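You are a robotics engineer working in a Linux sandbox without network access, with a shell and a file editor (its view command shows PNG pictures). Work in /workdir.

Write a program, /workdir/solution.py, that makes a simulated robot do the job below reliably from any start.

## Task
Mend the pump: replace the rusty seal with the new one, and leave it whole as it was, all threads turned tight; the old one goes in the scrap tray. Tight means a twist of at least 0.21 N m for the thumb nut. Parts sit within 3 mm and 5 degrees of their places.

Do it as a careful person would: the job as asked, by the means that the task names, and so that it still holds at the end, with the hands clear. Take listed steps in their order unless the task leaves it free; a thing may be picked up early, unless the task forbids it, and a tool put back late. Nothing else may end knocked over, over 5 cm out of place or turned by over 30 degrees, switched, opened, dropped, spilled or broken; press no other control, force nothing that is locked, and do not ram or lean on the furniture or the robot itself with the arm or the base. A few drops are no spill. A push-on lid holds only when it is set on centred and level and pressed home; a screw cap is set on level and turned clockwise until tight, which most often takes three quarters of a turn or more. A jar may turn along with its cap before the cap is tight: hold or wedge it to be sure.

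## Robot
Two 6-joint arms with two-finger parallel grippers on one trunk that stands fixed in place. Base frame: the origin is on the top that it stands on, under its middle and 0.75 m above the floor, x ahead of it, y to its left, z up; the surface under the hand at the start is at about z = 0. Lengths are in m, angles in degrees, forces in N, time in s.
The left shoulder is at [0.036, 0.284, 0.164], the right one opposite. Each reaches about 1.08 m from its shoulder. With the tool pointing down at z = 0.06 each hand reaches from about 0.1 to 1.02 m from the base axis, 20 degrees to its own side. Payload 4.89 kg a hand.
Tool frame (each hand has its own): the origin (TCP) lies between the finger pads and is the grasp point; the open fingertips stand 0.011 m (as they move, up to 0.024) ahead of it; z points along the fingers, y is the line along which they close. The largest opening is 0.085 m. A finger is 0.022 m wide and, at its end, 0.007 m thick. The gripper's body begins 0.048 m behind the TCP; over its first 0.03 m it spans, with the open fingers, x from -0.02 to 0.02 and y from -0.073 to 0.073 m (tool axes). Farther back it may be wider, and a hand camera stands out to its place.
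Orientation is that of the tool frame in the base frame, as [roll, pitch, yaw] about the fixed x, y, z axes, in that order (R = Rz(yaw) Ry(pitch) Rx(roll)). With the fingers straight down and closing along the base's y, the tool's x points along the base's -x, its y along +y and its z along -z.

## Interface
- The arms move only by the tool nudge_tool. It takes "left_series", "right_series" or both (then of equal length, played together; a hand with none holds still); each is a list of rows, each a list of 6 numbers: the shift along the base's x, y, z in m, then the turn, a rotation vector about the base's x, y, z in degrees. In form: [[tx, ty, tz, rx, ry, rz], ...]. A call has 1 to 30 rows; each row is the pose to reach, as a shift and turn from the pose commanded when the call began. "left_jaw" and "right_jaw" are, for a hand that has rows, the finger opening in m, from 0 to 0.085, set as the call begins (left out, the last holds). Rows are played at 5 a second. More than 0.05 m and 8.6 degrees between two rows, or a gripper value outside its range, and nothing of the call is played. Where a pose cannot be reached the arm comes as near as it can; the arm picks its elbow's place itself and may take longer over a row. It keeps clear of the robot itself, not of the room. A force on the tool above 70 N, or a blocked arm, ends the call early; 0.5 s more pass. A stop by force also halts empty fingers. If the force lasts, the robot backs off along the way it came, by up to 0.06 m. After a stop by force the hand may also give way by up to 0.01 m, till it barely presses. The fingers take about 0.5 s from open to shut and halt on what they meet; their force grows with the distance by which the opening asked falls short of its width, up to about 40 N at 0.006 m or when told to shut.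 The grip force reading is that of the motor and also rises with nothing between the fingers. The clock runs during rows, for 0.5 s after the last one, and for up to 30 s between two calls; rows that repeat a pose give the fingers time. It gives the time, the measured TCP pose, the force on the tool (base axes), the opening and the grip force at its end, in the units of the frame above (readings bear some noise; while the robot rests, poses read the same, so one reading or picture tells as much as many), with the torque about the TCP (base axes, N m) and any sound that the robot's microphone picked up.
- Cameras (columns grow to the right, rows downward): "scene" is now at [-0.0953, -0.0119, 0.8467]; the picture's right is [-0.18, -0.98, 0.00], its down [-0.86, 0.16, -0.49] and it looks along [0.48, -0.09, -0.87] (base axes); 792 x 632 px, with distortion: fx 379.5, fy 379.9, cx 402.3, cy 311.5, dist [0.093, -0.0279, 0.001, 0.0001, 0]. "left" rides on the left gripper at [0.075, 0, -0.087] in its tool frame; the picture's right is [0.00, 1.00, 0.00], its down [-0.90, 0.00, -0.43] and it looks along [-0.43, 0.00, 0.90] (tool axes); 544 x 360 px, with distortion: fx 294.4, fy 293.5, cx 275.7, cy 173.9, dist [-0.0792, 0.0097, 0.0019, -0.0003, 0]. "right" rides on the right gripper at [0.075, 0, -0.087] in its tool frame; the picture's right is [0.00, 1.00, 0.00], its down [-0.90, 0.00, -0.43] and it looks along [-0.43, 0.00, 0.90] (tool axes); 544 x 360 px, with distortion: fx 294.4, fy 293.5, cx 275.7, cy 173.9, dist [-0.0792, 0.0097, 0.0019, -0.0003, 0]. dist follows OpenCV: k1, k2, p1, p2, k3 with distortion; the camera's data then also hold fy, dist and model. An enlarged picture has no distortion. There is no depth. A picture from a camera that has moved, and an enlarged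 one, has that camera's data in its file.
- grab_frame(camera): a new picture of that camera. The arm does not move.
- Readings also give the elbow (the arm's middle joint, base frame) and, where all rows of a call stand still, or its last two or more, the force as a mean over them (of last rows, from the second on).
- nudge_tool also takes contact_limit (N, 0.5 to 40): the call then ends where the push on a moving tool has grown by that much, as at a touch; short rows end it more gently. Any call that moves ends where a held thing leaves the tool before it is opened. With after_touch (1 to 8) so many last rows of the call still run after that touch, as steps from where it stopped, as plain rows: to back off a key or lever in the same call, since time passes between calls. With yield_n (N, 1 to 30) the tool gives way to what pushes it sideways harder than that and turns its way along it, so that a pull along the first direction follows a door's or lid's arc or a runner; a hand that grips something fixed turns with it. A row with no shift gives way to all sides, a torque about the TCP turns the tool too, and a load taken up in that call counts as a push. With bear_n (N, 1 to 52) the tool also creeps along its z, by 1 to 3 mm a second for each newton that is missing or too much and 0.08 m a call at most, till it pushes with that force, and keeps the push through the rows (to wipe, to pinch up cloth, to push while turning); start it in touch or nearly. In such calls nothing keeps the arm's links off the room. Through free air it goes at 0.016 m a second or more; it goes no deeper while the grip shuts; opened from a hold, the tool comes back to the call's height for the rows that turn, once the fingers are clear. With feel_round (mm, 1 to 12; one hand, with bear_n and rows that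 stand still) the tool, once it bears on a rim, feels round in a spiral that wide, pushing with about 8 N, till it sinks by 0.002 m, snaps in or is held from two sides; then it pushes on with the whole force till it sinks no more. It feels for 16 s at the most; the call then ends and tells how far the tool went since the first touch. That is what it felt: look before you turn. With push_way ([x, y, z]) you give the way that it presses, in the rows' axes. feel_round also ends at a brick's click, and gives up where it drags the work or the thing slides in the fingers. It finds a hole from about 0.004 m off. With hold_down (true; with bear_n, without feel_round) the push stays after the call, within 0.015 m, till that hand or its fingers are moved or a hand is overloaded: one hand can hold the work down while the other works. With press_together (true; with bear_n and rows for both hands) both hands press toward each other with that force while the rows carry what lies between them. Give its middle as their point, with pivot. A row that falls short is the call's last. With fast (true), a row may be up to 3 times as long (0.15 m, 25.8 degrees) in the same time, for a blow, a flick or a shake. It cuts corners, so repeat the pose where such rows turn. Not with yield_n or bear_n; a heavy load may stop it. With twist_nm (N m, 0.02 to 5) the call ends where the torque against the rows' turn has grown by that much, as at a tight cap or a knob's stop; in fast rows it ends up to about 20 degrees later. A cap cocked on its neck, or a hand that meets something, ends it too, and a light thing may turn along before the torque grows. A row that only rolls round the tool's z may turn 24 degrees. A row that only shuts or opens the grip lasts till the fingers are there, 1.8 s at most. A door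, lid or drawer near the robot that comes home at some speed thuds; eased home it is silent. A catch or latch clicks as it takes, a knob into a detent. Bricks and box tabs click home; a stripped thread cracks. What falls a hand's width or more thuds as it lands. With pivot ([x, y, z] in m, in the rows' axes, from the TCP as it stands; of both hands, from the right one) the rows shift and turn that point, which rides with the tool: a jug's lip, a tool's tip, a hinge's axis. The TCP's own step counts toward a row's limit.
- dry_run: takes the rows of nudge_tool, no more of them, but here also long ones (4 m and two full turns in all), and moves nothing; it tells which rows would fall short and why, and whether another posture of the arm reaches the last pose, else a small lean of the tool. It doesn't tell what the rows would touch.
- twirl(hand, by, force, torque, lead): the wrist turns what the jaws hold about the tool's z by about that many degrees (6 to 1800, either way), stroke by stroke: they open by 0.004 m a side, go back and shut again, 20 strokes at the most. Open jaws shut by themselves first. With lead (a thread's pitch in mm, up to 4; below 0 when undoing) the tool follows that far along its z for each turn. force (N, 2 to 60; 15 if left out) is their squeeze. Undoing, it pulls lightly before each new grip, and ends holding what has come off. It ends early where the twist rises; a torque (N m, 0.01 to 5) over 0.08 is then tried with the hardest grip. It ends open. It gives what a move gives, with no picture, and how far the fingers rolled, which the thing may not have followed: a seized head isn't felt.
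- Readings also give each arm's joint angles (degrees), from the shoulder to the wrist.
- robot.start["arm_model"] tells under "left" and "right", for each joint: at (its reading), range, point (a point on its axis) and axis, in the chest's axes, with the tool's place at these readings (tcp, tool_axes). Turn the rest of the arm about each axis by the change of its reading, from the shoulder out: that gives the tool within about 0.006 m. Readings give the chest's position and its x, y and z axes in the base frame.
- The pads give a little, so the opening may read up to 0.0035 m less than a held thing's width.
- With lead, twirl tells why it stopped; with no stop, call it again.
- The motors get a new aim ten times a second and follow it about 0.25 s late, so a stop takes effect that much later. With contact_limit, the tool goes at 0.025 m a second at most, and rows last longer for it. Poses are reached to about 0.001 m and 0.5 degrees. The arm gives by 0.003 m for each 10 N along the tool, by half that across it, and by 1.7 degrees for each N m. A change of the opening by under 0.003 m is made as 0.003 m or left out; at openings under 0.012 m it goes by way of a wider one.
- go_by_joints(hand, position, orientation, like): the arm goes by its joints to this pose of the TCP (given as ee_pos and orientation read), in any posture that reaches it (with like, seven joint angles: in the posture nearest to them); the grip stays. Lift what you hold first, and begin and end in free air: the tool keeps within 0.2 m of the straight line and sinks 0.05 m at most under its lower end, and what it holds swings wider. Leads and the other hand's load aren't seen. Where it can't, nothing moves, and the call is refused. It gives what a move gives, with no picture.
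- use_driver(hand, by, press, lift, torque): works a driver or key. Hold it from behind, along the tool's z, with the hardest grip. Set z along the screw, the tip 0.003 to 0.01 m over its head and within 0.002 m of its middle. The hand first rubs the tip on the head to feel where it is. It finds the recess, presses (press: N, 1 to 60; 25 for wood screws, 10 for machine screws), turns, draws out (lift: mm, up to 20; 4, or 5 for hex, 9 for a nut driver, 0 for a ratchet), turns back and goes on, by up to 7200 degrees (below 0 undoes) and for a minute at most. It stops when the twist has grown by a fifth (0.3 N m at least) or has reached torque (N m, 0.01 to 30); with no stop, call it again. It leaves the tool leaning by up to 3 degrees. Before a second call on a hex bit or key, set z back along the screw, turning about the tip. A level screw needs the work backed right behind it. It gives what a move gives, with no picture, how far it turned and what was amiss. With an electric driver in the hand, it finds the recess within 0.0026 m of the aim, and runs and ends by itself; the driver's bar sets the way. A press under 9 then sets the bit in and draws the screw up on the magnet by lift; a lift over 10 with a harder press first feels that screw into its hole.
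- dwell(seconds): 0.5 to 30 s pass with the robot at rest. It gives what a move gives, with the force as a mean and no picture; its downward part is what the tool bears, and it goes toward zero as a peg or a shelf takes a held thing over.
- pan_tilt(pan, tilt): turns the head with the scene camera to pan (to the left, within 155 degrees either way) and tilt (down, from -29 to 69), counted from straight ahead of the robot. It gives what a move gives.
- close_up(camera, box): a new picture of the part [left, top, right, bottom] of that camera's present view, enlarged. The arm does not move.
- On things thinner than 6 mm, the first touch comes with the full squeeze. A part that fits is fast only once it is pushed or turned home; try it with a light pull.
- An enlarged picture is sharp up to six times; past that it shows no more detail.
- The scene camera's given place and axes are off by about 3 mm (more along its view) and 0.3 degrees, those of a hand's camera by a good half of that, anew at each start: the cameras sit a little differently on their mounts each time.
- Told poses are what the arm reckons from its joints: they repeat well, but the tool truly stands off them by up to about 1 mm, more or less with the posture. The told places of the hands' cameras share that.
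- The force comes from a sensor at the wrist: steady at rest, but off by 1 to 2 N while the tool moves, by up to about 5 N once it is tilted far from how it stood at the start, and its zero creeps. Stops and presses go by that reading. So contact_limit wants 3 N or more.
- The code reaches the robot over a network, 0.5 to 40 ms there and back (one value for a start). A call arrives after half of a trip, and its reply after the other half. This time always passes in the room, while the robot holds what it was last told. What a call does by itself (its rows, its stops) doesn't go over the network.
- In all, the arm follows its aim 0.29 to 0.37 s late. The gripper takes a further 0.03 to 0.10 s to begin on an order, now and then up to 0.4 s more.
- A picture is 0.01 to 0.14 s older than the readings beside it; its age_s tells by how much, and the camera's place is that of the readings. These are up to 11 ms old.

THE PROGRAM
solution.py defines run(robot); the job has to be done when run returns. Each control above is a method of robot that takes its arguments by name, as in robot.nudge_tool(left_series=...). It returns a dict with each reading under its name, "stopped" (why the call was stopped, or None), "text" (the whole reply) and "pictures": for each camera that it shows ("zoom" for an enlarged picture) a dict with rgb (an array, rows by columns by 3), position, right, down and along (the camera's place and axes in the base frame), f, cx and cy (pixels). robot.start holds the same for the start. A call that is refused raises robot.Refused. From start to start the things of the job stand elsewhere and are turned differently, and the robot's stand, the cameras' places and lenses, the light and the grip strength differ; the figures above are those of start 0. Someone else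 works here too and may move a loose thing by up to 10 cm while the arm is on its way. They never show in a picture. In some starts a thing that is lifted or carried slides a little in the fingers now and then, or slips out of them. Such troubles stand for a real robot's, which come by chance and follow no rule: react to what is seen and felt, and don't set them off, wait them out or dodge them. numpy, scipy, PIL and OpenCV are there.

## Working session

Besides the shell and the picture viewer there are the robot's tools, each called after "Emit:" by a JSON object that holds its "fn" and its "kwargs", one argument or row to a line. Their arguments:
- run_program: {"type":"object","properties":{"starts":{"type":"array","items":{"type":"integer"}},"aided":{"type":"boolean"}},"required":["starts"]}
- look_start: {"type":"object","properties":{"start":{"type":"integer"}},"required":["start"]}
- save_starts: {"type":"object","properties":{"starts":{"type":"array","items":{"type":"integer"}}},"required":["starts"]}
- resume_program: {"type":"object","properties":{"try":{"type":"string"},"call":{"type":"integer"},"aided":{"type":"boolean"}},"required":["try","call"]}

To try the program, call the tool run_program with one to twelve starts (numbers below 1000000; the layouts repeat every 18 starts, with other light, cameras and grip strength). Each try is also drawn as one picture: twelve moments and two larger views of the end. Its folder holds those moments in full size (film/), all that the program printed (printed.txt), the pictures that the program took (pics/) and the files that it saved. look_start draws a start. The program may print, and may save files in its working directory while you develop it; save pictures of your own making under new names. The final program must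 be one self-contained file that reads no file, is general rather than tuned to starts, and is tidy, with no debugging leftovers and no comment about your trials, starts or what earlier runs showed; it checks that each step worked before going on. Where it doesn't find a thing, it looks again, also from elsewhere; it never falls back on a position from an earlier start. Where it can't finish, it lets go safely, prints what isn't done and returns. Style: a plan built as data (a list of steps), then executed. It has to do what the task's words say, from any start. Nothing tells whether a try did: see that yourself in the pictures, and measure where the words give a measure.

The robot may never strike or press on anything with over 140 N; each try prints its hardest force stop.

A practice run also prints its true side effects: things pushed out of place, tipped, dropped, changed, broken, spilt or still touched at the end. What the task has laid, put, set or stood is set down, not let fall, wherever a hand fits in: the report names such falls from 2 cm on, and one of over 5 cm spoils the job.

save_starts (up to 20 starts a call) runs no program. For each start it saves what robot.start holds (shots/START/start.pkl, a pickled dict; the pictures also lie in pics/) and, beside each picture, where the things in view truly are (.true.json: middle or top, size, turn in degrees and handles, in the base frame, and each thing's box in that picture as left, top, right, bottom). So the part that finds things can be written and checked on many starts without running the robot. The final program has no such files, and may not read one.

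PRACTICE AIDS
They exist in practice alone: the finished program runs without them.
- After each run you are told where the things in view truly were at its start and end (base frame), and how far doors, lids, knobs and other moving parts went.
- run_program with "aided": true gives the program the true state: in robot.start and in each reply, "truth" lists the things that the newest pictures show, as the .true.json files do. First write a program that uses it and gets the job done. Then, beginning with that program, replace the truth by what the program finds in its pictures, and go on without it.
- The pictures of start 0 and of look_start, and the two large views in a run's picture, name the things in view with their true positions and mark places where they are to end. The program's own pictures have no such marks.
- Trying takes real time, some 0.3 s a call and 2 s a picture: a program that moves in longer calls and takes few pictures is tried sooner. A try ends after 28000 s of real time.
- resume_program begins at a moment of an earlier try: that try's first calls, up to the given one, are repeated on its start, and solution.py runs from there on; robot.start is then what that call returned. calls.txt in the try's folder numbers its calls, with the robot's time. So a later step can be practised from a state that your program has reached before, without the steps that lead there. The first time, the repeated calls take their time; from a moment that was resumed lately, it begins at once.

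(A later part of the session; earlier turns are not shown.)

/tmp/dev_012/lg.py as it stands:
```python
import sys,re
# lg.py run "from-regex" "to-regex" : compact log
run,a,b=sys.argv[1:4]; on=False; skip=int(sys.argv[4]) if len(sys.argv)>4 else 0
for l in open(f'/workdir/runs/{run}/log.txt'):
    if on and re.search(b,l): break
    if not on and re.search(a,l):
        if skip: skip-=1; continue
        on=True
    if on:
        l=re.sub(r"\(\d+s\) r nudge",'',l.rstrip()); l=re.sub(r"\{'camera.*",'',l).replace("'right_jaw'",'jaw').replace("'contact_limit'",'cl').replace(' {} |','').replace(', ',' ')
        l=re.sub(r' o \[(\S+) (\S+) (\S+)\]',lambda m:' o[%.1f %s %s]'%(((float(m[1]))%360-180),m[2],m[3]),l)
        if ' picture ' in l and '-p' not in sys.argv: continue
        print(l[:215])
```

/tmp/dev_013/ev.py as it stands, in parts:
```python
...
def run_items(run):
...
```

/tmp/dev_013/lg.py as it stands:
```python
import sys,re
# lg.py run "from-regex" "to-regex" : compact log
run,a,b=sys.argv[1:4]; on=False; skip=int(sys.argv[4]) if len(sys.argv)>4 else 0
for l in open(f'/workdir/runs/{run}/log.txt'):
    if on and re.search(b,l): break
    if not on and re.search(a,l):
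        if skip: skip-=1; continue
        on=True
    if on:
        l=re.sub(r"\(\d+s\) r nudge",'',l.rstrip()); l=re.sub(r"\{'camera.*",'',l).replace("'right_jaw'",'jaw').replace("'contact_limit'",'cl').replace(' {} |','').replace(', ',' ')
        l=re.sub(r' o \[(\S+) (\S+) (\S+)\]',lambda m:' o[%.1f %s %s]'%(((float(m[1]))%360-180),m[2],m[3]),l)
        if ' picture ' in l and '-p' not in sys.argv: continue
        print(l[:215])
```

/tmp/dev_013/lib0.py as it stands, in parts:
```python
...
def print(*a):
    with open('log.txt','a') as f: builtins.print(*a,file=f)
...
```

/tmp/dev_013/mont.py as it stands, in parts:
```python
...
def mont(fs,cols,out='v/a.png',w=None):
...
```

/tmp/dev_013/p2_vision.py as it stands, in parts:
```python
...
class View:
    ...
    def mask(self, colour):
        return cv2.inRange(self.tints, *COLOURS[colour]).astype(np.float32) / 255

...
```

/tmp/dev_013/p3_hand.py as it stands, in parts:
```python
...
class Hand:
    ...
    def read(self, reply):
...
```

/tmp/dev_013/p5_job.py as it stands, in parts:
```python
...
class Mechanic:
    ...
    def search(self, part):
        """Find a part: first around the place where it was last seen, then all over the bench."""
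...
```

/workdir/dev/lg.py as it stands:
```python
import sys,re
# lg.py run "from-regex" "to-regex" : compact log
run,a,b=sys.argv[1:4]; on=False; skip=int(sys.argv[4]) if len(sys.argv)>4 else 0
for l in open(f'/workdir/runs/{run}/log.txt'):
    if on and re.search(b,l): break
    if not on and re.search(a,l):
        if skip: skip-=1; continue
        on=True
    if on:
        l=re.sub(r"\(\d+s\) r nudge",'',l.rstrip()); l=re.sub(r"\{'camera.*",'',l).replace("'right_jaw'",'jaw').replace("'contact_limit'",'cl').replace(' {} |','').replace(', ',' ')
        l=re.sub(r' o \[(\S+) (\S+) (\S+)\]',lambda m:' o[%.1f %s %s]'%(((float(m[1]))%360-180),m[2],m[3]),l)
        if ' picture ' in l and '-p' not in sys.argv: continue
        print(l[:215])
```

Emit:
{"fn": "run_program", "kwargs": {
  "starts": [116,117,121,123,112,2],
  "aided": true
}}

```text
start 116: the program ran to its end; ended at 324 s after 223 calls; force stops 0; side effects: none; picture: runs/014_start116/film.png
truly, at the start (base frame, m): new seal middle [0.209, -0.073, 0.006], turned 122.0 degrees; pump cover middle [0.204, 0.1, 0.176], turned -90.0 degrees; shaft cap middle [0.195, 0.1, 0.165], turned -90.0 degrees; thumb nut middle [0.257, 0.1, 0.169], turned -90.0 degrees; thumb nut middle [0.164, 0.154, 0.169], turned -90.0 degrees; thumb nut middle [0.164, 0.046, 0.169], turned -90.0 degrees; pump scrap top [0.205, -0.23, 0.004], turned -90.0 degrees; spares box middle [0.555, -0.34, 0.035], turned -96.0 degrees
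truly, at the end (base frame, m): new seal middle [0.209, -0.073, 0.006], turned 122.0 degrees; diffuser plate middle [0.195, 0.1, 0.158], turned -90.0 degrees; pump cover middle [0.204, 0.1, 0.176], turned -90.0 degrees; shaft cap middle [0.195, 0.1, 0.165], turned -90.0 degrees; thumb nut middle [0.257, 0.1, 0.169], turned -90.0 degrees; thumb nut middle [0.164, 0.153, 0.169], turned -90.0 degrees; thumb nut middle [0.371, -0.098, 0.008], turned -112.0 degrees; pump scrap top [0.205, -0.23, 0.004], turned -90.0 degrees; spare pump motor middle [0.196, 0.089, 0.09], turned -90.0 degrees; scrap tray middle [0.205, -0.23, 0.014], turned -90.0 degrees; leaflet middle [0.393, 0.45, 0.133], turned -80.0 degrees
trial: the nut 3 is not where it was
The pump is mended.

start 117: the program ran to its end; ended at 276 s after 169 calls; force stops 0; side effects: none; picture: runs/014_start117/film.png
truly, at the start (base frame, m): new seal middle [0.079, -0.116, 0.006], turned -50.0 degrees; diffuser plate middle [0.195, 0.1, 0.158], turned -90.0 degrees; pump cover middle [0.204, 0.1, 0.176], turned -90.0 degrees; shaft cap middle [0.195, 0.1, 0.165], turned -90.0 degrees; thumb nut middle [0.257, 0.1, 0.169], turned -90.0 degrees; thumb nut middle [0.164, 0.154, 0.169], turned -90.0 degrees; thumb nut middle [0.164, 0.046, 0.169], turned -90.0 degrees; pump scrap top [0.205, -0.23, 0.004], turned -90.0 degrees; spares box middle [0.555, -0.34, 0.035], turned -96.0 degrees; spare pump motor middle [0.196, 0.089, 0.09], turned -90.0 degrees
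truly, at the end (base frame, m): new seal middle [0.079, -0.116, 0.006], turned -50.0 degrees; diffuser plate middle [0.195, 0.1, 0.158], turned -90.0 degrees; pump cover middle [0.204, 0.1, 0.176], turned -90.0 degrees; shaft cap middle [0.195, 0.1, 0.165], turned -90.0 degrees; thumb nut middle [0.257, 0.1, 0.169], turned -90.0 degrees; thumb nut middle [0.37, -0.098, 0.008], turned -141.0 degrees; thumb nut middle [0.164, 0.046, 0.169], turned -90.0 degrees; pump scrap top [0.205, -0.23, 0.004], turned -90.0 degrees; spare pump motor middle [0.196, 0.089, 0.09], turned -90.0 degrees; scrap tray middle [0.205, -0.23, 0.014], turned -90.0 degrees; leaflet middle [0.526, 0.34, 0.133], turned -89.0 degrees
The pump is mended.

start 121: the program ran to its end; ended at 271 s after 169 calls; force stops 0; side effects: none; picture: runs/014_start121/film.png
truly, at the start (base frame, m): new seal middle [0.327, -0.037, 0.006], turned -18.0 degrees; pump cover middle [0.204, 0.15, 0.176], turned -90.0 degrees; thumb nut middle [0.257, 0.15, 0.169], turned -90.0 degrees; thumb nut middle [0.164, 0.204, 0.169], turned -90.0 degrees; thumb nut middle [0.164, 0.096, 0.169], turned -90.0 degrees; pump scrap top [0.205, -0.18, 0.004], turned -90.0 degrees; leaflet middle [0.389, 0.486, 0.133], turned -87.0 degrees
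truly, at the end (base frame, m): new seal middle [0.327, -0.037, 0.006], turned -18.0 degrees; diffuser plate middle [0.195, 0.151, 0.158], turned -90.0 degrees; pump cover middle [0.204, 0.15, 0.176], turned -90.0 degrees; shaft cap middle [0.195, 0.15, 0.165], turned -90.0 degrees; thumb nut middle [0.257, 0.15, 0.169], turned -90.0 degrees; thumb nut middle [0.37, -0.098, 0.008], turned -139.0 degrees; thumb nut middle [0.164, 0.097, 0.169], turned -90.0 degrees; pump scrap top [0.205, -0.18, 0.004], turned -90.0 degrees; spare pump motor middle [0.196, 0.139, 0.09], turned -90.0 degrees; scrap tray middle [0.205, -0.18, 0.014], turned -90.0 degrees; leaflet middle [0.389, 0.486, 0.133], turned -87.0 degrees
The pump is mended.

start 123: the program ran to its end; ended at 268 s after 171 calls; force stops 0; side effects: none; picture: runs/014_start123/film.png
truly, at the start (base frame, m): new seal middle [0.216, -0.006, 0.006], turned 140.0 degrees; pump cover middle [0.204, 0.15, 0.176], turned -90.0 degrees; thumb nut middle [0.257, 0.15, 0.169], turned -90.0 degrees; thumb nut middle [0.164, 0.204, 0.169], turned -90.0 degrees; thumb nut middle [0.164, 0.096, 0.169], turned -90.0 degrees; leaflet middle [0.427, 0.461, 0.133], turned -73.0 degrees
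truly, at the end (base frame, m): new seal middle [0.216, -0.006, 0.006], turned 140.0 degrees; diffuser plate middle [0.195, 0.15, 0.158], turned -90.0 degrees; pump cover middle [0.204, 0.15, 0.176], turned -90.0 degrees; shaft cap middle [0.195, 0.15, 0.165], turned -90.0 degrees; thumb nut middle [0.257, 0.15, 0.169], turned -90.0 degrees; thumb nut middle [0.164, 0.204, 0.169], turned -90.0 degrees; thumb nut middle [0.37, -0.098, 0.008], turned -137.0 degrees; spare pump motor middle [0.196, 0.139, 0.09], turned -90.0 degrees; scrap tray middle [0.077, -0.146, 0.014], turned -166.0 degrees; leaflet middle [0.427, 0.461, 0.133], turned -73.0 degrees
The pump is mended.

start 112: the program ran to its end; ended at 427 s after 283 calls; force stops 0; side effects: none; picture: runs/014_start112/film.png
truly, at the start (base frame, m): new seal middle [0.258, -0.096, 0.006], turned 155.0 degrees; pump cover middle [0.204, 0.1, 0.176], turned -90.0 degrees; thumb nut middle [0.257, 0.1, 0.169], turned -90.0 degrees; thumb nut middle [0.164, 0.154, 0.169], turned -90.0 degrees; thumb nut middle [0.164, 0.046, 0.169], turned -90.0 degrees; pump scrap top [0.205, -0.23, 0.004], turned -90.0 degrees; leaflet middle [0.466, 0.287, 0.133], turned -71.0 degrees; spares box middle [0.555, -0.34, 0.035], turned -96.0 degrees
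truly, at the end (base frame, m): new seal middle [0.258, -0.096, 0.006], turned 155.0 degrees; diffuser plate middle [0.195, 0.102, 0.158], turned -88.0 degrees; pump cover middle [0.203, 0.102, 0.176], turned -88.0 degrees; shaft cap middle [0.194, 0.102, 0.165], turned -88.0 degrees; thumb nut middle [0.256, 0.104, 0.169], turned -88.0 degrees; thumb nut middle [0.37, -0.098, 0.008], turned -112.0 degrees; thumb nut middle [0.165, 0.047, 0.169], turned -88.0 degrees; pump scrap top [0.205, -0.23, 0.004], turned -90.0 degrees; spare pump motor middle [0.196, 0.091, 0.09], turned -88.0 degrees; leaflet middle [0.466, 0.287, 0.133], turned -71.0 degrees; scrap tray middle [0.205, -0.23, 0.014], turned -90.0 degrees
unscrew: the nut 2 slipped out of the fingers
trial: the nut 2 is not where it was
The pump is mended.

start 2: the program ran to its end; ended at 256 s after 167 calls; force stops 0; side effects: none; picture: runs/014_start2/film.png
truly, at the start (base frame, m): new seal middle [0.088, 0.171, 0.006], turned -123.0 degrees; diffuser plate middle [0.195, 0.1, 0.158], turned -90.0 degrees; pump cover middle [0.204, 0.1, 0.176], turned -90.0 degrees; shaft cap middle [0.195, 0.1, 0.165], turned -90.0 degrees; thumb nut middle [0.257, 0.1, 0.169], turned -90.0 degrees; thumb nut middle [0.164, 0.154, 0.169], turned -90.0 degrees; thumb nut middle [0.164, 0.046, 0.169], turned -90.0 degrees; spare pump motor middle [0.196, 0.089, 0.09], turned -90.0 degrees; leaflet middle [0.422, 0.36, 0.133], turned -94.0 degrees; scrap tray middle [0.167, -0.083, 0.014], turned -124.0 degrees
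truly, at the end (base frame, m): new seal middle [0.088, 0.171, 0.006], turned -123.0 degrees; diffuser plate middle [0.195, 0.1, 0.158], turned -91.0 degrees; pump cover middle [0.204, 0.099, 0.176], turned -91.0 degrees; shaft cap middle [0.195, 0.099, 0.165], turned -91.0 degrees; thumb nut middle [0.369, -0.098, 0.008], turned -112.0 degrees; thumb nut middle [0.165, 0.153, 0.169], turned -91.0 degrees; thumb nut middle [0.164, 0.046, 0.169], turned -91.0 degrees; spare pump motor middle [0.196, 0.088, 0.09], turned -91.0 degrees; scrap tray middle [0.167, -0.083, 0.014], turned -124.0 degrees; leaflet middle [0.422, 0.36, 0.133], turned -94.0 degrees
The pump is mended.
```

```bash
cd /workdir; for r in runs/014_*; do echo $r; grep TRIAL $r/log.txt | cut -c7-330; done
```

```text
runs/014_start112
off 1.0 az 16 first 0.0 end 0.0 dxy [-0.2, -0.1] dt 0.0 | 
off 1.5 az 130 first 9.2 end 0.1 dxy [-0.3, -0.1] dt 4.2 | the right tool went since the first touch: [0.0001, -0.0013, -0.0091] / stopped in row 2 (right hand): it sank and bears again, or is held from two sides; the commanded pose is now the measured one
off 2.0 az 153 first 8.5 end -0.4 dxy [-2.4, 1.3] dt 18.2 | the right tool went since the first touch: [-0.0021, 0.0007, -0.0007]
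off 3.0 az 18 first 10.5 end -0.2 dxy [-2.5, 0.6] dt 8.1 | the right tool went since the first touch: [-0.0049, -0.0026, -0.0106] / stopped in row 2 (right hand): it sank and bears again, or is held from two sides; the commanded pose is now the measured one
off 1.0 az 239 first 10.2 end -0.3 dxy [-2.2, -0.0] dt 3.9 | the right tool went since the first touch: [-0.002, 0.0011, -0.0104] / stopped in row 2 (right hand): it sank and bears again, or is held from two sides; the commanded pose is now the measured one
off 1.5 az 90 first 10.3 end -0.2 dxy [-2.5, 0.3] dt 5.0 | the right tool went since the first touch: [-0.0023, -0.0013, -0.0105] / stopped in row 2 (right hand): it sank and bears again, or is held from two sides; the commanded pose is now the measured one
runs/014_start116
off 1.0 az 345 first 10.5 end -0.4 dxy [-1.0, -0.6] dt 4.6 | the right tool went since the first touch: [-0.0022, -0.0002, -0.0104] / stopped in row 2 (right hand): it sank and bears again, or is held from two sides; the commanded pose is now the measured one
off 1.5 az 177 first -0.0 end -0.0 dxy [-1.1, -0.2] dt 0.0 | 
off 2.0 az 214 first 0.3 end 0.3 dxy [-1.4, -0.4] dt 0.0 | 
off 3.0 az 165 first 10.7 end 0.1 dxy [-1.2, -0.4] dt 4.1 | the right tool went since the first touch: [0.0016, -0.0016, -0.0105] / stopped in row 2 (right hand): it sank and bears again, or is held from two sides; the commanded pose is now the measured one
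off 1.0 az 198 first 0.1 end 0.1 dxy [-1.1, -0.2] dt 0.0 | 
off 1.5 az 85 first 9.9 end 0.3 dxy [-1.0, -0.1] dt 3.6 | the right tool went since the first touch: [-0.0009, -0.0012, -0.0093] / stopped in row 2 (right hand): it sank and bears again, or is held from two sides; the commanded pose is now the measured one
runs/014_start117
off 1.0 az 59 first 8.8 end 0.3 dxy [-0.0, -0.3] dt 6.5 | the right tool went since the first touch: [-0.0001, -0.0004, -0.0001] / stopped in row 2 (right hand): it sank and bears again, or is held from two sides; the commanded pose is now the measured one
off 1.5 az 112 first 9.1 end 0.4 dxy [0.3, 0.2] dt 2.5 | the right tool went since the first touch: [0.0002, -0.0006, -0.0087] / stopped in row 2 (right hand): it sank and bears again, or is held from two sides; the commanded pose is now the measured one
off 2.0 az 307 first 0.4 end 0.4 dxy [0.1, -0.4] dt 0.0 | 
off 3.0 az 314 first 11.0 end 0.5 dxy [-0.1, -0.5] dt 5.1 | the right tool went since the first touch: [-0.0023, 0.0016, -0.0104] / stopped in row 2 (right hand): it sank and bears again, or is held from two sides; the commanded pose is now the measured one
off 1.0 az 300 first 0.5 end 0.5 dxy [-0.0, -0.3] dt 0.0 | 
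off 1.5 az 120 first 8.9 end 0.3 dxy [-0.0, -0.2] dt 6.4 | the right tool went since the first touch: [0.0, -0.0003, -0.0001] / stopped in row 2 (right hand): it sank and bears again, or is held from two sides; the commanded pose is now the measured one
runs/014_start121
off 1.0 az 20 first 9.0 end -0.1 dxy [0.1, -1.0] dt 3.0 | the right tool went since the first touch: [-0.0006, -0.0007, -0.0091] / stopped in row 2 (right hand): it sank and bears again, or is held from two sides; the commanded pose is now the measured one
off 1.5 az 346 first 8.8 end -0.1 dxy [0.3, -0.8] dt 3.4 | the right tool went since the first touch: [-0.0007, -0.0003, -0.0089] / stopped in row 2 (right hand): it sank and bears again, or is held from two sides; the commanded pose is now the measured one
off 2.0 az 100 first 10.6 end -0.1 dxy [0.1, -0.5] dt 4.4 | the right tool went since the first touch: [0.0007, -0.0028, -0.0104] / stopped in row 2 (right hand): it sank and bears again, or is held from two sides; the commanded pose is now the measured one
off 3.0 az 65 first 10.4 end 0.1 dxy [0.3, -0.5] dt 5.0 | the right tool went since the first touch: [-0.0011, -0.0028, -0.0106] / stopped in row 2 (right hand): it sank and bears again, or is held from two sides; the commanded pose is now the measured one
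off 1.0 az 195 first -0.0 end -0.0 dxy [-0.1, -0.4] dt 0.0 | 
off 1.5 az 271 first 0.3 end 0.3 dxy [-0.4, -0.8] dt 0.0 | 
runs/014_start123
off 1.0 az 11 first 9.2 end 0.0 dxy [0.0, -0.6] dt 3.1 | the right tool went since the first touch: [-0.0006, -0.0003, -0.009] / stopped in row 2 (right hand): it sank and bears again, or is held from two sides; the commanded pose is now the measured one
off 1.5 az 313 first 0.1 end 0.1 dxy [-0.1, -0.8] dt 0.0 | 
off 2.0 az 6 first 9.7 end 0.2 dxy [0.3, -0.5] dt 3.2 | the right tool went since the first touch: [-0.0011, -0.0006, -0.0094] / stopped in row 2 (right hand): it sank and bears again, or is held from two sides; the commanded pose is now the measured one
off 3.0 az 231 first 10.7 end 0.7 dxy [-0.2, -1.0] dt 4.8 | the right tool went since the first touch: [0.0023, 0.0014, -0.0103] / stopped in row 2 (right hand): it sank and bears again, or is held from two sides; the commanded pose is now the measured one
off 1.0 az 32 first 9.9 end 0.2 dxy [0.3, -0.6] dt 3.0 | the right tool went since the first touch: [-0.0003, -0.0008, -0.0091] / stopped in row 2 (right hand): it sank and bears again, or is held from two sides; the commanded pose is now the measured one
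off 1.5 az 27 first 10.3 end 0.2 dxy [0.1, -0.7] dt 4.4 | the right tool went since the first touch: [-0.0005, -0.0013, -0.0096] / stopped in row 2 (right hand): it sank and bears again, or is held from two sides; the commanded pose is now the measured one
runs/014_start2
off 1.0 az 202 first 0.1 end 0.1 dxy [-0.7, -0.5] dt 0.0 | 
off 1.5 az 240 first -0.0 end -0.0 dxy [-0.6, -0.7] dt 0.0 | 
off 2.0 az 53 first 10.4 end -0.3 dxy [-0.2, -0.6] dt 4.2 | the right tool went since the first touch: [-0.0012, -0.0027, -0.0105] / stopped in row 2 (right hand): it sank and bears again, or is held from two sides; the commanded pose is now the measured one
off 3.0 az 232 first -0.2 end -0.2 dxy [-0.4, -1.7] dt 0.0 | 
off 1.0 az 286 first -0.0 end -0.0 dxy [-0.2, -1.9] dt 0.0 | 
off 1.5 az 270 first -0.0 end -0.0 dxy [-0.1, -1.9] dt 0.0 | 
```

```bash
cd /workdir
python3 dev/lg.py 013_start120 "STEP put the rusty" "STEP fit the imp" | grep -vE "^  #|chose|tray True" | cut -c1-175 | head -90
```

```text
STEP put the rusty seal in the scrap tray
   confirm rusty seal True [195.1 100.2 125.0] tilt 0.0 yaw 0.1 share 0.80 n 135 col 0.85 TRUE [0.195 0.1 0.131] tilt 0 yaw -90.0
   confirm rusty seal True [195.0 100.0 125.0] tilt 0.0 yaw 0.1 share 0.86 n 137 col 0.88 TRUE [0.195 0.1 0.131] tilt 0 yaw -90.0
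   confirm rusty seal True [195.1 100.0 125.0] tilt 0.0 yaw 0.1 share 0.85 n 134 col 0.88 TRUE [0.195 0.1 0.131] tilt 0 yaw -90.0
   confirm rusty seal True [195.1 100.0 125.0] tilt 0.0 yaw 0.1 share 0.87 n 134 col 0.84 TRUE [0.195 0.1 0.131] tilt 0 yaw -90.0
   grasped rusty seal [0.0 -0.3 26.5] tilt 179.9
  dry (row 14: the arm would meet the robot's body; short by 0.006 m and 0.0 degrees; no clear posture reaches the last pose from here; it does with the too
  dry (row 15: the arm would meet the robot's body; short by 0.006 m and 0.0 degrees; no clear posture reaches the last pose from here; it does with the too
  dry (row 16: the arm would meet the robot's body; short by 0.006 m and 0.0 degrees; no clear posture reaches the last pose from here; it does with the too
  dry (row 18: the arm would meet the robot's body; short by 0.006 m and 0.0 degrees; no clear posture reaches the last pose from here; it does with the too
  dry (row 19: the arm would meet the robot's body; short by 0.006 m and 0.0 degrees; no clear posture reaches the last pose from here; it does with the too
INJECT drop rusty seal [198.2 62.7 225.0]
PRINT put the rusty seal in the scrap tray: the rusty seal slipped out of the fingers
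   pump True [195.0 100.0] yaw 0.16 share 0.64 worst 0.64 n 1921 views 2
STEP put the rusty seal in the scrap tray
   sightings rusty seal [[-60.5 228.5 10.0] [191.5 78.5 150.0] [-60.5 147.5 10.0]]
   SLOW sightings 7
   confirm rusty seal False [-65.4 232.1 13.9] tilt 74.1 yaw 6.9 share 0.32 n 420 col 0.57 TRUE [0.194 0.081 0.131] tilt 180 yaw 99.0
   confirm rusty seal False [193.7 80.8 136.9] tilt 169.9 yaw 117.4 share 0.51 n 364 col 0.11 TRUE [0.194 0.081 0.131] tilt 180 yaw 99.0
   confirm rusty seal False [-76.5 150.1 20.3] tilt 115.7 yaw 174.9 share 0.15 n 464 col 0.97 TRUE [0.194 0.081 0.131] tilt 180 yaw 99.0
   sightings rusty seal [[-189.5 48.5 10.0] [-147.5 51.5 10.0] [-57.5 72.5 10.0]]
   SLOW sightings 6
  dry (row 8: the arm would meet the robot's body; short by 0.019 m and 5.0 degrees; another posture of the arm reaches the last pose)
  dry (row 8: the arm would meet the robot's body; short by 0.018 m and 5.0 degrees; another posture of the arm reaches the last pose)
  dry (row 8: the arm would meet the robot's body; short by 0.013 m and 3.0 degrees; another posture of the arm reaches the last pose)
  dry (row 10: the arm would meet the robot's body; short by 0.014 m and 4.0 degrees; another posture of the arm reaches the last pose)
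  dry (row 14: the arm would meet the robot's body; short by 0.004 m and 1.0 degrees; another posture of the arm reaches the last pose)
  dry (row 10: the arm would meet the robot's body; short by 0.018 m and 6.0 degrees; another posture of the arm reaches the last pose)
  dry (row 15: the arm would meet the robot's body; short by 0.021 m and 8.0 degrees; another posture of the arm reaches the last pose)
  dry (row 12: the arm would meet the robot's body; short by 0.006 m and 2.0 degrees; another posture of the arm reaches the last pose)
  dry (row 15: the arm would meet the robot's body; short by 0.018 m and 7.0 degrees; another posture of the arm reaches the last pose)
  dry (row 13: the arm would meet the robot's body; short by 0.012 m and 4.0 degrees; another posture of the arm reaches the last pose)
  dry (row 16: the arm would meet the robot's body; short by 0.011 m and 4.0 degrees; another posture of the arm reaches the last pose)
  dry (row 13: the arm would meet the robot's body; short by 0.006 m and 2.0 degrees; another posture of the arm reaches the last pose)
  dry (row 20: the arm would meet the robot's body; short by 0.011 m and 7.0 degrees; another posture of the arm reaches the last pose)
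  dry (row 9: the arm would meet the robot's body; short by 0.026 m and 8.0 degrees; another posture of the arm reaches the last pose)
  dry (row 9: the arm would meet the robot's body; short by 0.025 m and 7.0 degrees; another posture of the arm reaches the last pose)
  dry (row 9: the arm would meet the robot's body; short by 0.022 m and 7.0 degrees; another posture of the arm reaches the last pose)
  dry (row 11: the arm would meet the robot's body; short by 0.011 m and 3.0 degrees; another posture of the arm reaches the last pose)
  dry (row 13: the arm would meet the robot's body; short by 0.006 m and 2.0 degrees; another posture of the arm reaches the last pose)
  dry (row 13: the arm would meet the robot's body; short by 0.004 m and 1.0 degrees; another posture of the arm reaches the last pose)
  dry (row 17: the arm would meet the robot's body; short by 0.012 m and 5.0 degrees; another posture of the arm reaches the last pose)
  dry (row 14: the arm would meet the robot's body; short by 0.023 m and 8.0 degrees; another posture of the arm reaches the last pose)
  dry (row 3: the arm would meet the robot's body; short by 0.006 m and 6.0 degrees; another posture of the arm reaches the last pose)
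   confirm rusty seal False [-72.2 70.1 12.9] tilt 92.0 yaw 133.8 share 0.30 n 327 col 0.96 TRUE [0.194 0.081 0.131] tilt 180 yaw 99.0
   sightings rusty seal [[-60.5 -113.5 10.0] [188.5 93.5 186.0] [-189.5 -341.5 10.0]]
   SLOW sightings 6
  dry (row 10: the arm would meet the robot's body; short by 0.028 m and 5.0 degrees; another posture of the arm reaches the last pose)
  dry (row 10: the arm would meet the robot's body; short by 0.028 m and 5.0 degrees; another posture of the arm reaches the last pose)
  dry (row 12: the arm would meet the robot's body; short by 0.018 m and 4.0 degrees; another posture of the arm reaches the last pose)
  dry (row 9: the arm would meet the robot's body; short by 0.023 m and 4.0 degrees; another posture of the arm reaches the last pose)
  dry (row 8: the arm would meet the robot's body; short by 0.014 m and 2.0 degrees; another posture of the arm reaches the last pose)
  dry (row 17: the arm would meet the robot's body; short by 0.025 m and 9.0 degrees; another posture of the arm reaches the last pose)
  dry (row 17: the arm would meet the robot's body; short by 0.012 m and 7.0 degrees; another posture of the arm reaches the last pose)
   confirm rusty seal False [167.2 85.1 169.6] tilt 110.6 yaw 128.1 share 0.29 n 421 col 0.00 TRUE [0.194 0.081 0.131] tilt 180 yaw 99.0
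  dry (row 22: the arm would meet the robot's body; short by 0.006 m and 0.0 degrees; no clear posture reaches the last pose from here; it does with the too
   confirm rusty seal False [-195.5 -347.9 10.7] tilt 55.9 yaw 1.4 share 0.20 n 453 col 0.84 TRUE [0.194 0.081 0.131] tilt 180 yaw 99.0
   sightings rusty seal [[-129.5 -5.5 10.0] [-66.5 -41.5 10.0] [131.5 165.5 150.0]]
  dry (row 19: the arm would meet the robot's body; short by 0.01 m and 3.0 degrees; another posture of the arm reaches the last pose)
  dry (row 19: the arm would meet the robot's body; short by 0.005 m and 1.0 degrees; another posture of the arm reaches the last pose)
  dry (row 20: the arm would meet the robot's body; short by 0.009 m and 3.0 degrees; another posture of the arm reaches the last pose)
  dry (row 3: the arm would meet the robot's body; short by 0.008 m and 8.0 degrees; another posture of the arm reaches the last pose)
  dry (row 5: the arm would meet the robot's body; short by 0.005 m and 4.0 degrees; another posture of the arm reaches the last pose)
   confirm rusty seal False [-126.3 -5.4 20.2] tilt 112.9 yaw -1.7 share 0.24 n 269 col 0.74 TRUE [0.194 0.081 0.131] tilt 180 yaw 99.0
  dry (row 6: the arm would meet the robot's body; short by 0.006 m and 9.0 degrees; another posture of the arm reaches the last pose)
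  dry (row 5: the arm would meet the robot's body; short by 0.006 m and 7.0 degrees; another posture of the arm reaches the last pose)
  dry (row 11: the arm would meet the robot's body; short by 0.003 m and 4.0 degrees; no clear posture reaches the last pose from here; it does with the too
  dry (row 6: the arm would meet the robot's body; short by 0.007 m and 7.0 degrees; another posture of the arm reaches the last pose)
   confirm rusty seal False [-91.2 -35.5 7.6] tilt 55.9 yaw -13.1 share 0.28 n 294 col 0.79 TRUE [0.194 0.081 0.131] tilt 180 yaw 99.0
  dry (row 3: the arm would meet the robot's body; short by 0.019 m and 7.0 degrees; another posture of the arm reaches the last pose)
  dry (row 3: the arm would meet the robot's body; short by 0.014 m and 5.0 degrees; another posture of the arm reaches the last pose)
  dry (row 3: the arm would meet the robot's body; short by 0.018 m and 6.0 degrees; another posture of the arm reaches the last pose)
  dry (row 3: the arm would meet the robot's body; short by 0.012 m and 5.0 degrees; another posture of the arm reaches the last pose)
  dry (row 2: the arm would meet the robot's body; short by 0.008 m and 2.0 degrees; another posture of the arm reaches the last pose)
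  dry (row 3: the arm would meet the robot's body; short by 0.005 m and 2.0 degrees; another posture of the arm reaches the last pose)
  dry (row 2: the arm would meet the robot's body; short by 0.007 m and 0.0 degrees; another posture of the arm reaches the last pose)
  dry (row 3: the arm would meet the robot's body; short by 0.008 m and 3.0 degrees; another posture of the arm reaches the last pose)
   sightings rusty seal [[125.5 78.5 186.0] [125.5 108.5 186.0] [-54.5 -65.5 10.0]]
   confirm rusty seal False [107.1 83.3 203.2] tilt 107.3 yaw 13.9 share 0.17 n 463 col 0.22 TRUE [0.194 0.081 0.131] tilt 180 yaw 99.0
   confirm rusty seal False [101.5 114.0 195.7] tilt 48.2 yaw 10.0 share 0.16 n 434 col 0.35 TRUE [0.194 0.081 0.131] tilt 180 yaw 99.0
  dry (row 14: the arm would meet the robot's body; short by 0.007 m and 5.0 degrees; another posture of the arm reaches the last pose)
  dry (row 14: the arm would meet the robot's body; short by 0.016 m and 9.0 degrees; another posture of the arm reaches the last pose)
  dry (row 15: the arm would meet the robot's body; short by 0.009 m and 4.0 degrees; another posture of the arm reaches the last pose)
  dry (row 15: the arm would meet the robot's body; short by 0.019 m and 12.0 degrees; another posture of the arm reaches the last pose)
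  dry (row 13: the arm would meet the robot's body; short by 0.004 m and 2.0 degrees; another posture of the arm reaches the last pose)
   confirm rusty seal False [-63.5 -74.2 12.3] tilt 87.3 yaw 38.0 share 0.26 n 325 col 0.96 TRUE [0.194 0.081 0.131] tilt 180 yaw 99.0
PRINT SKIP put the rusty seal in the scrap tray: the rusty seal was not found
STEP fit the new seal
  dry (row 4: the arm would meet the robot's body; short by 0.009 m and 8.0 degrees; another posture of the arm reaches the last pose)
  dry (row 4: the arm would meet the robot's body; short by 0.011 m and 9.0 degrees; another posture of the arm reaches the last pose)
```

```bash
cd /workdir; python3 - <<'E'
import glob,re
for r in sorted(glob.glob('runs/011_*')+glob.glob('runs/012_*')+glob.glob('runs/013_*')+glob.glob('runs/014_*')):
    L=open(r+'/log.txt').read().split('\n'); n=sum('grasped' in l for l in L)+sum(l.startswith('STEP unscrew') for l in L)
    out=[]
    for i,l in enumerate(L):
        if 'slipped' in l and l.startswith('PRINT') and not any('INJECT' in x for x in L[i-5:i]):
            j=max(k for k in range(i) if '| p [' in L[k]); m=re.search(r"n=(\d+) (\{.*\}) \| p (\[.*?\])",L[j]); st=re.search(r'row (\d+)',L[j])
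            j0=max(k for k in range(j) if '| p [' in L[k]); p0=re.search(r"\| p (\[.*?\])",L[j0])[1]
            nx=next((x for x in L[i:] if 'confirm' in x and ' True ' in x),'')
            out.append('   %s | from %s to %s %s row %s/%s -> %s'%(l[6:].split(': ')[1][4:-27],p0,m[3],m[2],st and st[1],m[1],nx[nx.find('TRUE'):]))
    if n>2 or out: print(r[5:],'lifts',n, 'notwhere',sum('not where' in l for l in L)); print(*out,sep='\n') if out else 0
E
```

```text
011_start0 lifts 6 notwhere 0
011_start11 lifts 6 notwhere 0
011_start14 lifts 6 notwhere 0
011_start16 lifts 6 notwhere 0
011_start19 lifts 6 notwhere 0
011_start2 lifts 6 notwhere 0
011_start3 lifts 6 notwhere 0
011_start30 lifts 6 notwhere 0
011_start33 lifts 6 notwhere 0
011_start4 lifts 6 notwhere 0
011_start5 lifts 6 notwhere 0
011_start7 lifts 6 notwhere 0
012_start0 lifts 16 notwhere 0
012_start11 lifts 16 notwhere 0
012_start14 lifts 7 notwhere 0
012_start2 lifts 17 notwhere 0
   cover | from [0.4906, -0.0578, 0.0523] to [0.4905, -0.0579, 0.1007] {'contact_limit': 15} row 10/10 -> TRUE [0.497, -0.053, 0.022] tilt 0 yaw -90.0
012_start21 lifts 17 notwhere 0
   nut 2 | from [0.1639, 0.2035, 0.1988] to [0.1639, 0.2034, 0.2308] {'contact_limit': 15} row 7/10 -> TRUE [0.164, 0.204, 0.177] tilt 0 yaw 98.0
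012_start5 lifts 17 notwhere 0
013_start109 lifts 23 notwhere 0
013_start112 lifts 23 notwhere 1
013_start114 lifts 25 notwhere 0
013_start115 lifts 22 notwhere 1
013_start116 lifts 27 notwhere 1
   nut 3 | from [0.328, -0.1026, 0.2485] to [0.3932, -0.1609, 0.2485] {} row 9/9 -> TRUE [0.38, -0.15, 0.008] tilt 0 yaw -99.0
   nut 2 | from [0.2971, -0.0825, 0.0274] to [0.2962, -0.0825, 0.0769] {'contact_limit': 15} row 10/10 -> TRUE [0.292, -0.041, 0.008] tilt 180 yaw 143.0
   nut 3 | from [0.3941, -0.1618, 0.0766] to [0.3937, -0.1618, 0.2299] {} row 5/6 -> 
013_start117 lifts 23 notwhere 0
013_start118 lifts 25 notwhere 0
013_start120 lifts 17 notwhere 0
013_start121 lifts 26 notwhere 0
013_start123 lifts 22 notwhere 0
013_start124 lifts 22 notwhere 1
013_start125 lifts 20 notwhere 4
014_start112 lifts 1 notwhere 1
   nut 2 | from [0.1638, 0.1536, 0.1989] to [0.1637, 0.1538, 0.2348] {'contact_limit': 15} row 8/10 -> TRUE [0.164, 0.154, 0.177] tilt 0 yaw 98.0
```

```bash
cd /workdir; python3 dev/lg.py 013_start124 "STEP press" "STEP fit the diff" | sed -n '/does not hold/,$p' | grep -vE "dry \(|tray True" | grep -E "^   |PRINT|INJ|cl: 6|jaw: 0.0\}" | sed -e 's/STOP stopped in row \([0-9]*\).*/STOP \1/' | cut -c1-165 | head -70
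```

```text
(no output)
```

```bash
cd /workdir; python3 dev/lg.py 013_start124 "heard: pop" "STEP fit the diff" 1 | grep -vE "dry \(|tray True" | grep -E "^   |PRINT|INJ|cl: 6|jaw: 0.0\}" | sed -e 's/STOP stopped in row \([0-9]*\).*/STOP \1/' | cut -c1-165 | head -70
```

```text
   chose [313.4 -65.9 26.5] yaw -160 lean 0 dry 243
INJECT drop shaft cap [313.4 -66.4 88.8]
  #843 t=1046 n=1 {jaw: 0.0} | p [0.3132 -0.0663 0.1154] o[-0.2 0.0 -160.1] F [-0.5 -0.2 0.3] T [0.04 -0.06 0.04] gap 0.0 32.4 q6 16.5
PRINT press on the shaft cap: the shaft cap slipped out of the fingers
   pump True [195.0 50.3] yaw 0.01 share 0.56 worst 0.55 n 1773 views 2
   sightings shaft cap [[380.5 -50.5 10.0]]
   chose [342.9 -50.5 113.4] yaw 180 lean 20 dry 257
   chose [399.3 -83.1 113.4] yaw -60 lean 20 dry 258
   chose [380.5 -50.5 120.0] yaw 60 lean 0 dry 261
   confirm shaft cap True [379.7 -50.9 14.2] tilt 179.2 yaw -0.4 share 0.73 n 192 col 0.69
   chose [375.4 -62.1 28.2] yaw -113 lean 30 dry 264
   confirm shaft cap True [379.8 -50.9 14.2] tilt 179.2 yaw -0.5 share 0.80 n 89 col 0.86
   confirm shaft cap True [379.5 -51.5 14.2] tilt 179.2 yaw -0.6 share 0.85 n 89 col 0.88
  #895 t=1100 n=10 {cl: 6} | p [0.3748 -0.063 0.0276] o[-1.1 30.0 -113.2] F [-0.3 -0.1 0.0] T [0.04 -0.01 0.01] gap 0.0332 0.1 q6 -42.6
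   confirm shaft cap True [380.0 -51.4 14.2] tilt 179.2 yaw -0.8 share 0.67 n 89 col 0.36
  #897 t=1102 n=1 {jaw: 0.0} | p [0.3757 -0.0621 0.0287] o[-1.1 30.0 -113.2] F [-0.2 -0.1 -0.2] T [0.04 0.0 0.03] gap 0.02 39.9 q6 -42.5
   confirm shaft cap True [380.6 -49.6 14.2] tilt 179.2 yaw -0.8 share 0.71 n 89 col 0.21 TRUE [0.38 -0.051 0.007] tilt 180 yaw -163.0
   grasped shaft cap [-4.6 -0.1 19.8] tilt 30.1
   chose [298.6 -55.7 25.8] yaw 140 lean 55 dry 266
   grip shaft cap  [-4.5 -0.2 19.9] tilt 30.1 steady 0.77 slid 0.80 n 89 slid at [-5.7 -0.2 21.7] world [288.4 -47.1 61.0] TRUE [0.283 -0.043 0.062] tilt 95 yaw 55.0
   confirm shaft cap False [288.9 -48.0 9.4] tilt 94.9 yaw -129.8 share 0.23 n 90 col 0.53 TRUE [0.287 -0.04 0.01] tilt 90 yaw 50.0
   chose [281.6 -42.4 118.7] yaw 180 lean 0 dry 268
   chose [300.4 -75.0 112.1] yaw -60 lean 20 dry 271
   chose [281.6 -42.4 178.7] yaw 60 lean 0 dry 274
   confirm shaft cap True [281.5 -35.6 9.8] tilt 88.8 yaw -129.7 share 0.61 n 234 col 0.60 TRUE [0.287 -0.04 0.01] tilt 90 yaw 50.0
   chose [300.9 -51.7 26.0] yaw 140 lean 49 dry 277
   confirm shaft cap True [282.0 -36.2 9.8] tilt 88.8 yaw -128.0 share 0.69 n 69 col 0.62 TRUE [0.287 -0.04 0.01] tilt 90 yaw 50.0
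   confirm shaft cap True [282.0 -36.3 9.8] tilt 88.8 yaw -127.8 share 0.69 n 69 col 0.51 TRUE [0.287 -0.04 0.01] tilt 90 yaw 50.0
  #939 t=1154 n=10 {cl: 6} | p [0.3021 -0.0521 0.0261] o[-0.5 -48.8 142.4] F [0.4 0.5 0.6] T [-0.12 0.02 0.12] gap 0.0332 0.1 q6 42.7
   confirm shaft cap True [281.7 -36.3 9.8] tilt 88.8 yaw -129.7 share 0.80 n 67 col 0.14 TRUE [0.287 -0.04 0.01] tilt 90 yaw 50.0
  #942 t=1156 n=1 {jaw: 0.0} | p [0.3007 -0.0523 0.0262] o[0.2 -48.9 140.4] F [1.0 0.5 0.1] T [-0.08 0.11 0.16] gap 0.0196 40.6 q6 44.2
   confirm shaft cap False [281.3 -36.3 9.8] tilt 88.8 yaw -128.1 share 0.77 n 67 col 0.09 TRUE [0.286 -0.04 0.01] tilt 90 yaw 51.0
PRINT press on the shaft cap: the fingers did not get hold of the shaft cap
   pump True [194.9 50.2] yaw 0.03 share 0.53 worst 0.52 n 1777 views 2
   sightings shaft cap [[284.5 -38.5 10.0]]
   chose [284.5 -38.5 120.0] yaw 180 lean 0 dry 291
   chose [303.3 -71.1 113.4] yaw -60 lean 20 dry 294
   chose [284.5 -38.5 180.0] yaw 60 lean 0 dry 297
   confirm shaft cap True [280.9 -35.7 9.7] tilt 89.0 yaw -128.9 share 0.65 n 231 col 0.61 TRUE [0.286 -0.04 0.01] tilt 90 yaw 51.0
   chose [300.5 -51.7 25.9] yaw 141 lean 49 dry 300
   confirm shaft cap True [281.4 -36.2 9.7] tilt 89.0 yaw -127.3 share 0.72 n 70 col 0.69 TRUE [0.286 -0.04 0.01] tilt 90 yaw 51.0
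   confirm shaft cap True [281.4 -36.3 9.7] tilt 89.0 yaw -127.1 share 0.66 n 69 col 0.59 TRUE [0.286 -0.04 0.01] tilt 90 yaw 51.0
  #1001 t=1221 n=10 {cl: 6} | p [0.3016 -0.0517 0.0258] o[0.3 -49.0 142.6] F [0.3 0.1 0.0] T [-0.06 0.03 0.06] gap 0.0332 0.1 q6 42.3
   confirm shaft cap True [281.4 -36.4 9.7] tilt 89.0 yaw -127.7 share 0.80 n 66 col 0.13 TRUE [0.286 -0.04 0.01] tilt 90 yaw 51.0
  #1003 t=1222 n=1 {jaw: 0.0} | p [0.3016 -0.0517 0.0258] o[-0.5 -48.9 143.2] F [0.4 0.0 0.0] T [-0.04 0.04 0.06] gap 0.0196 39.7 q6 42.1
   confirm shaft cap False [281.2 -35.8 9.7] tilt 89.0 yaw -126.7 share 0.78 n 67 col 0.10 TRUE [0.286 -0.04 0.01] tilt 90 yaw 52.0
PRINT SKIP press on the shaft cap: the fingers did not get hold of the shaft cap
```

```bash
cd /workdir; cat dev/mont.py | head -30; grep -n -B1 "confirm shaft cap False \[281" runs/013_start124/log.txt | cut -c1-120; ls runs/013_start124/pics | tail -3
```

```text
import sys,cv2,numpy as np
def mont(fs,cols,out='v/a.png',w=None):
    ims=[]
    for f in fs:
        im=cv2.imread(f) if isinstance(f,str) else f
        if w: im=cv2.resize(im,(w,int(w*im.shape[0]/im.shape[1])),interpolation=cv2.INTER_AREA)
        if isinstance(f,str): cv2.putText(im,f.split('/')[-1][:-4],(5,15),0,0.5,(255,255,255),1)
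        ims.append(im)
    H=max(i.shape[0] for i in ims); W=max(i.shape[1] for i in ims)
    ims=[np.pad(i,((0,H-i.shape[0]),(0,W-i.shape[1]),(0,0))) for i in ims]
    while len(ims)%cols: ims.append(np.zeros_like(ims[0]))
    cv2.imwrite(out,np.vstack([np.hstack(ims[i:i+cols]) for i in range(0,len(ims),cols)]))
if __name__=='__main__': mont(sys.argv[2:],int(sys.argv[1]))
907-  #943 picture 184 close_up {'camera': 'right', 'box': [195, 167, 358, 275]}
908:   confirm shaft cap False [281.3, -36.3, 9.8] tilt 88.8 yaw -128.1 share 0.77 n 67 col 0.09 TRUE [0.286, -0.04, 0.0
--
958-  #1004 picture 197 close_up {'camera': 'right', 'box': [193, 166, 357, 274]}
959:   confirm shaft cap False [281.2, -35.8, 9.7] tilt 89.0 yaw -126.7 share 0.78 n 67 col 0.10 TRUE [0.286, -0.04, 0.0
995_zoom.png
998_zoom.json
998_zoom.png
```

```bash
cd /workdir; cat dev/ev.py dev/vis.py
```

```text
# offline access to a full run: list of (view, following log line)
import sys,re,glob,json; sys.path.insert(0,'/workdir/dev')
exec(open('/workdir/dev/vis.py').read()); exec(open('/workdir/dev/p3_hand.py').read()); exec(open('/workdir/dev/p4_bench.py').read())
def run_items(run):
    run='/workdir/runs/'+run; L=open(run+'/log.txt').read().split('\n'); mount=I
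    for l in L:
        m=re.search(r'mount (\[.*?\]) \[(.*?)\]',l)
        if m: mount=mount*Pose(np.array(eval(m[1]))/1000,turn(np.array(m[2].split(),float)))
    R=load(run); s=R[0][2]; p=dict(s['pictures']['right'],rgb=np.zeros((4,4,3)))
    tool=Pose(np.array(s['right_ee_pos']),Rotation.from_euler('xyz',s['right_orientation'],degrees=True).as_matrix())
    seat=tool.inverse()*View(p,I,I,0).camera; pics=[]; gap=.085
    for n,a,o in R:
        if 'right_finger_gap' in o: gap=o['right_finger_gap']
        if n in('grab_frame','close_up'): pics.append((list(o['pictures'].values())[0],gap,things(o)))
    def view(k):
        p,gap,T=pics[k-1]; p=rgb(p); v=View(p,seat,mount,gap); v.raw=p['rgb']; v.things=T; return v
    items=[]; k=0
    for l in L:
        m=re.search(r' picture (\d+)',l)
        if m: k=int(m[1])
        elif not l.startswith('  #'): items.append((k,l))
    return view,items
import sys; sys.path.insert(0,'/workdir/dev')
from replay import *; from mont import mont
import json
exec(open('/workdir/dev/p1_geom.py').read()); exec(open('/workdir/dev/p2_vision.py').read())
NOM=Pose(np.array([0.075,0,-0.087]),np.array([[0,1,0],[-0.9022,0,-0.4313],[-0.4313,0,0.9022]]).T)
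I=Pose(np.zeros(3))
def mkview(p,gap=0.085,mount=I):
    v=View(p,NOM,mount,gap); v.raw=p['rgb']; return v
def views_of(run,mount=I):
    out=[]; gap=0.085
    for n,a,o in load(run):
        if 'right_finger_gap' in o: gap=o['right_finger_gap']
        if n in('grab_frame','close_up'):
            p=list(o['pictures'].values())[0]
            if p['file'] is None: break
            v=mkview(rgb(p),gap,mount); v.things=things(o); out.append(v)
    return out
def file_view(f,gap,mount=I):
    p=json.load(open(f[:-4]+'.json')); p['file']=f; return mkview(rgb(p),gap,mount)
def overlay(v,bodies,scale=2,others=(),mask=False):
    im=cv2.resize(v.raw[:,:,::-1],None,fx=scale,fy=scale,interpolation=cv2.INTER_CUBIC)
    if mask:
        uu,vv=np.meshgrid(np.arange(0,544,4.),np.arange(0,360,4.)); d=np.stack([(uu-v.middle[0])/v.focal[0],(vv-v.middle[1])/v.focal[1],np.ones_like(uu)],-1)
        P=v.camera.apply(d.reshape(-1,3)*0.3)
        for u in v.project(P[~v.shows(P)]): cv2.circle(im,tuple(((u+0.5)*scale).astype(int).tolist()),1,(255,0,255),-1)
    for shape,pose in bodies:
        P,N=visible_edges(v,shape,pose,others)
        for u in v.project(P): cv2.circle(im,tuple((((u+0.5)*scale-0.5)*16).astype(int).tolist()),16,(0,255,0),-1,cv2.LINE_AA,4)
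    return im
def three(*row,yaw=0.):
    return [(*(62*heading(a+yaw)[:2]),*row) for a in (0.,120.,240.)]
def circle_fit(items,shape,k,which,top,reach=0.001,free=(1,1),others=()):
    """items: (view,pose); fit radius/height of one circle of ring(s) k; returns r,z (mm), mean distinctness"""
    ks=np.atleast_1d(k); r=shape[ks[0],2 if which=='o' else 3]; z=shape[ks[0],5 if top else 4]; r0,z0=r,z
    for it in range(3):
        A,b,w=[],[],[]
        for v,pose in items:
          for k in ks:
            out=heading(np.linspace(0,360,90,endpoint=False)); c=at_height(shape[k],0)
            seen=in_sight(v,pose.apply(c+r0*out+z0*UP),[(shape,pose),*others])
            P=pose.apply(c+r*out+z*UP)[seen]; o=out[seen]@pose.R.T
            if len(P)<3: continue
            N=unit(np.cross(unit(P-v.camera.p),np.cross(UP,o))); off,d=edge_offsets(v,P,N,reach)
            A.append(np.c_[(N*o).sum(1)*free[0],N[:,2]*free[1]]); b.append(off); w.append(d)
        if not A: return None
        A,b,w=np.vstack(A),np.concatenate(b),np.concatenate(w); x=np.zeros(2)
        for _ in range(6):
            ww=w/(1+((b-A@x)/0.0003)**2); x=np.linalg.solve(A.T@(A*ww[:,None])+0.05*np.eye(2),A.T@(ww*b))
        r+=x[0]; z+=x[1]
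    return round(r*1000,2),round(z*1000,2),round(float(w.mean()),2),round(float(np.median(np.abs(b-A@x)))*1000,2),len(b)
def all_truth(run):
    T={}
    for n,a,o in load(run):
        for x in things(o): T.setdefault(x['name'],x)
    lay=int(run.split('start')[-1])%18
    for f in glob.glob(f'/workdir/shots/{lay}/pics/*.true.json'):
        t=json.load(open(f))
        for x in (t['things'] if isinstance(t,dict) else t): T.setdefault(x['name'],x)
    return T
```

```bash
cd /workdir; cat > /tmp/a.py <<'E'
exec(open('/workdir/dev/ev.py').read())
view,items=run_items('013_start124')
ims=[]
for k in (182,183,184):
    v=view(k); im=v.raw[:,:,::-1].copy(); ims.append(im)
    h,w=im.shape[:2]; print(v.raw[h//2,w//2],v.tints[h//2,w//2].round(2))
for k in (182,183,184):
    v=view(k); ims.append((v.mask('red')[...,None]*np.array([255,255,255])).astype(np.uint8))
mont(ims,3,'/workdir/v/a.png',w=420)
E
python3 /tmp/a.py
```

```text
[127  49  47] [ 9.000e-01 -4.000e-02  7.417e+01]
[117  47  45] [ 8.600e-01 -3.000e-02  7.022e+01]
[111  51  51] [ 7.40e-01 -1.00e-02  7.17e+01]
```

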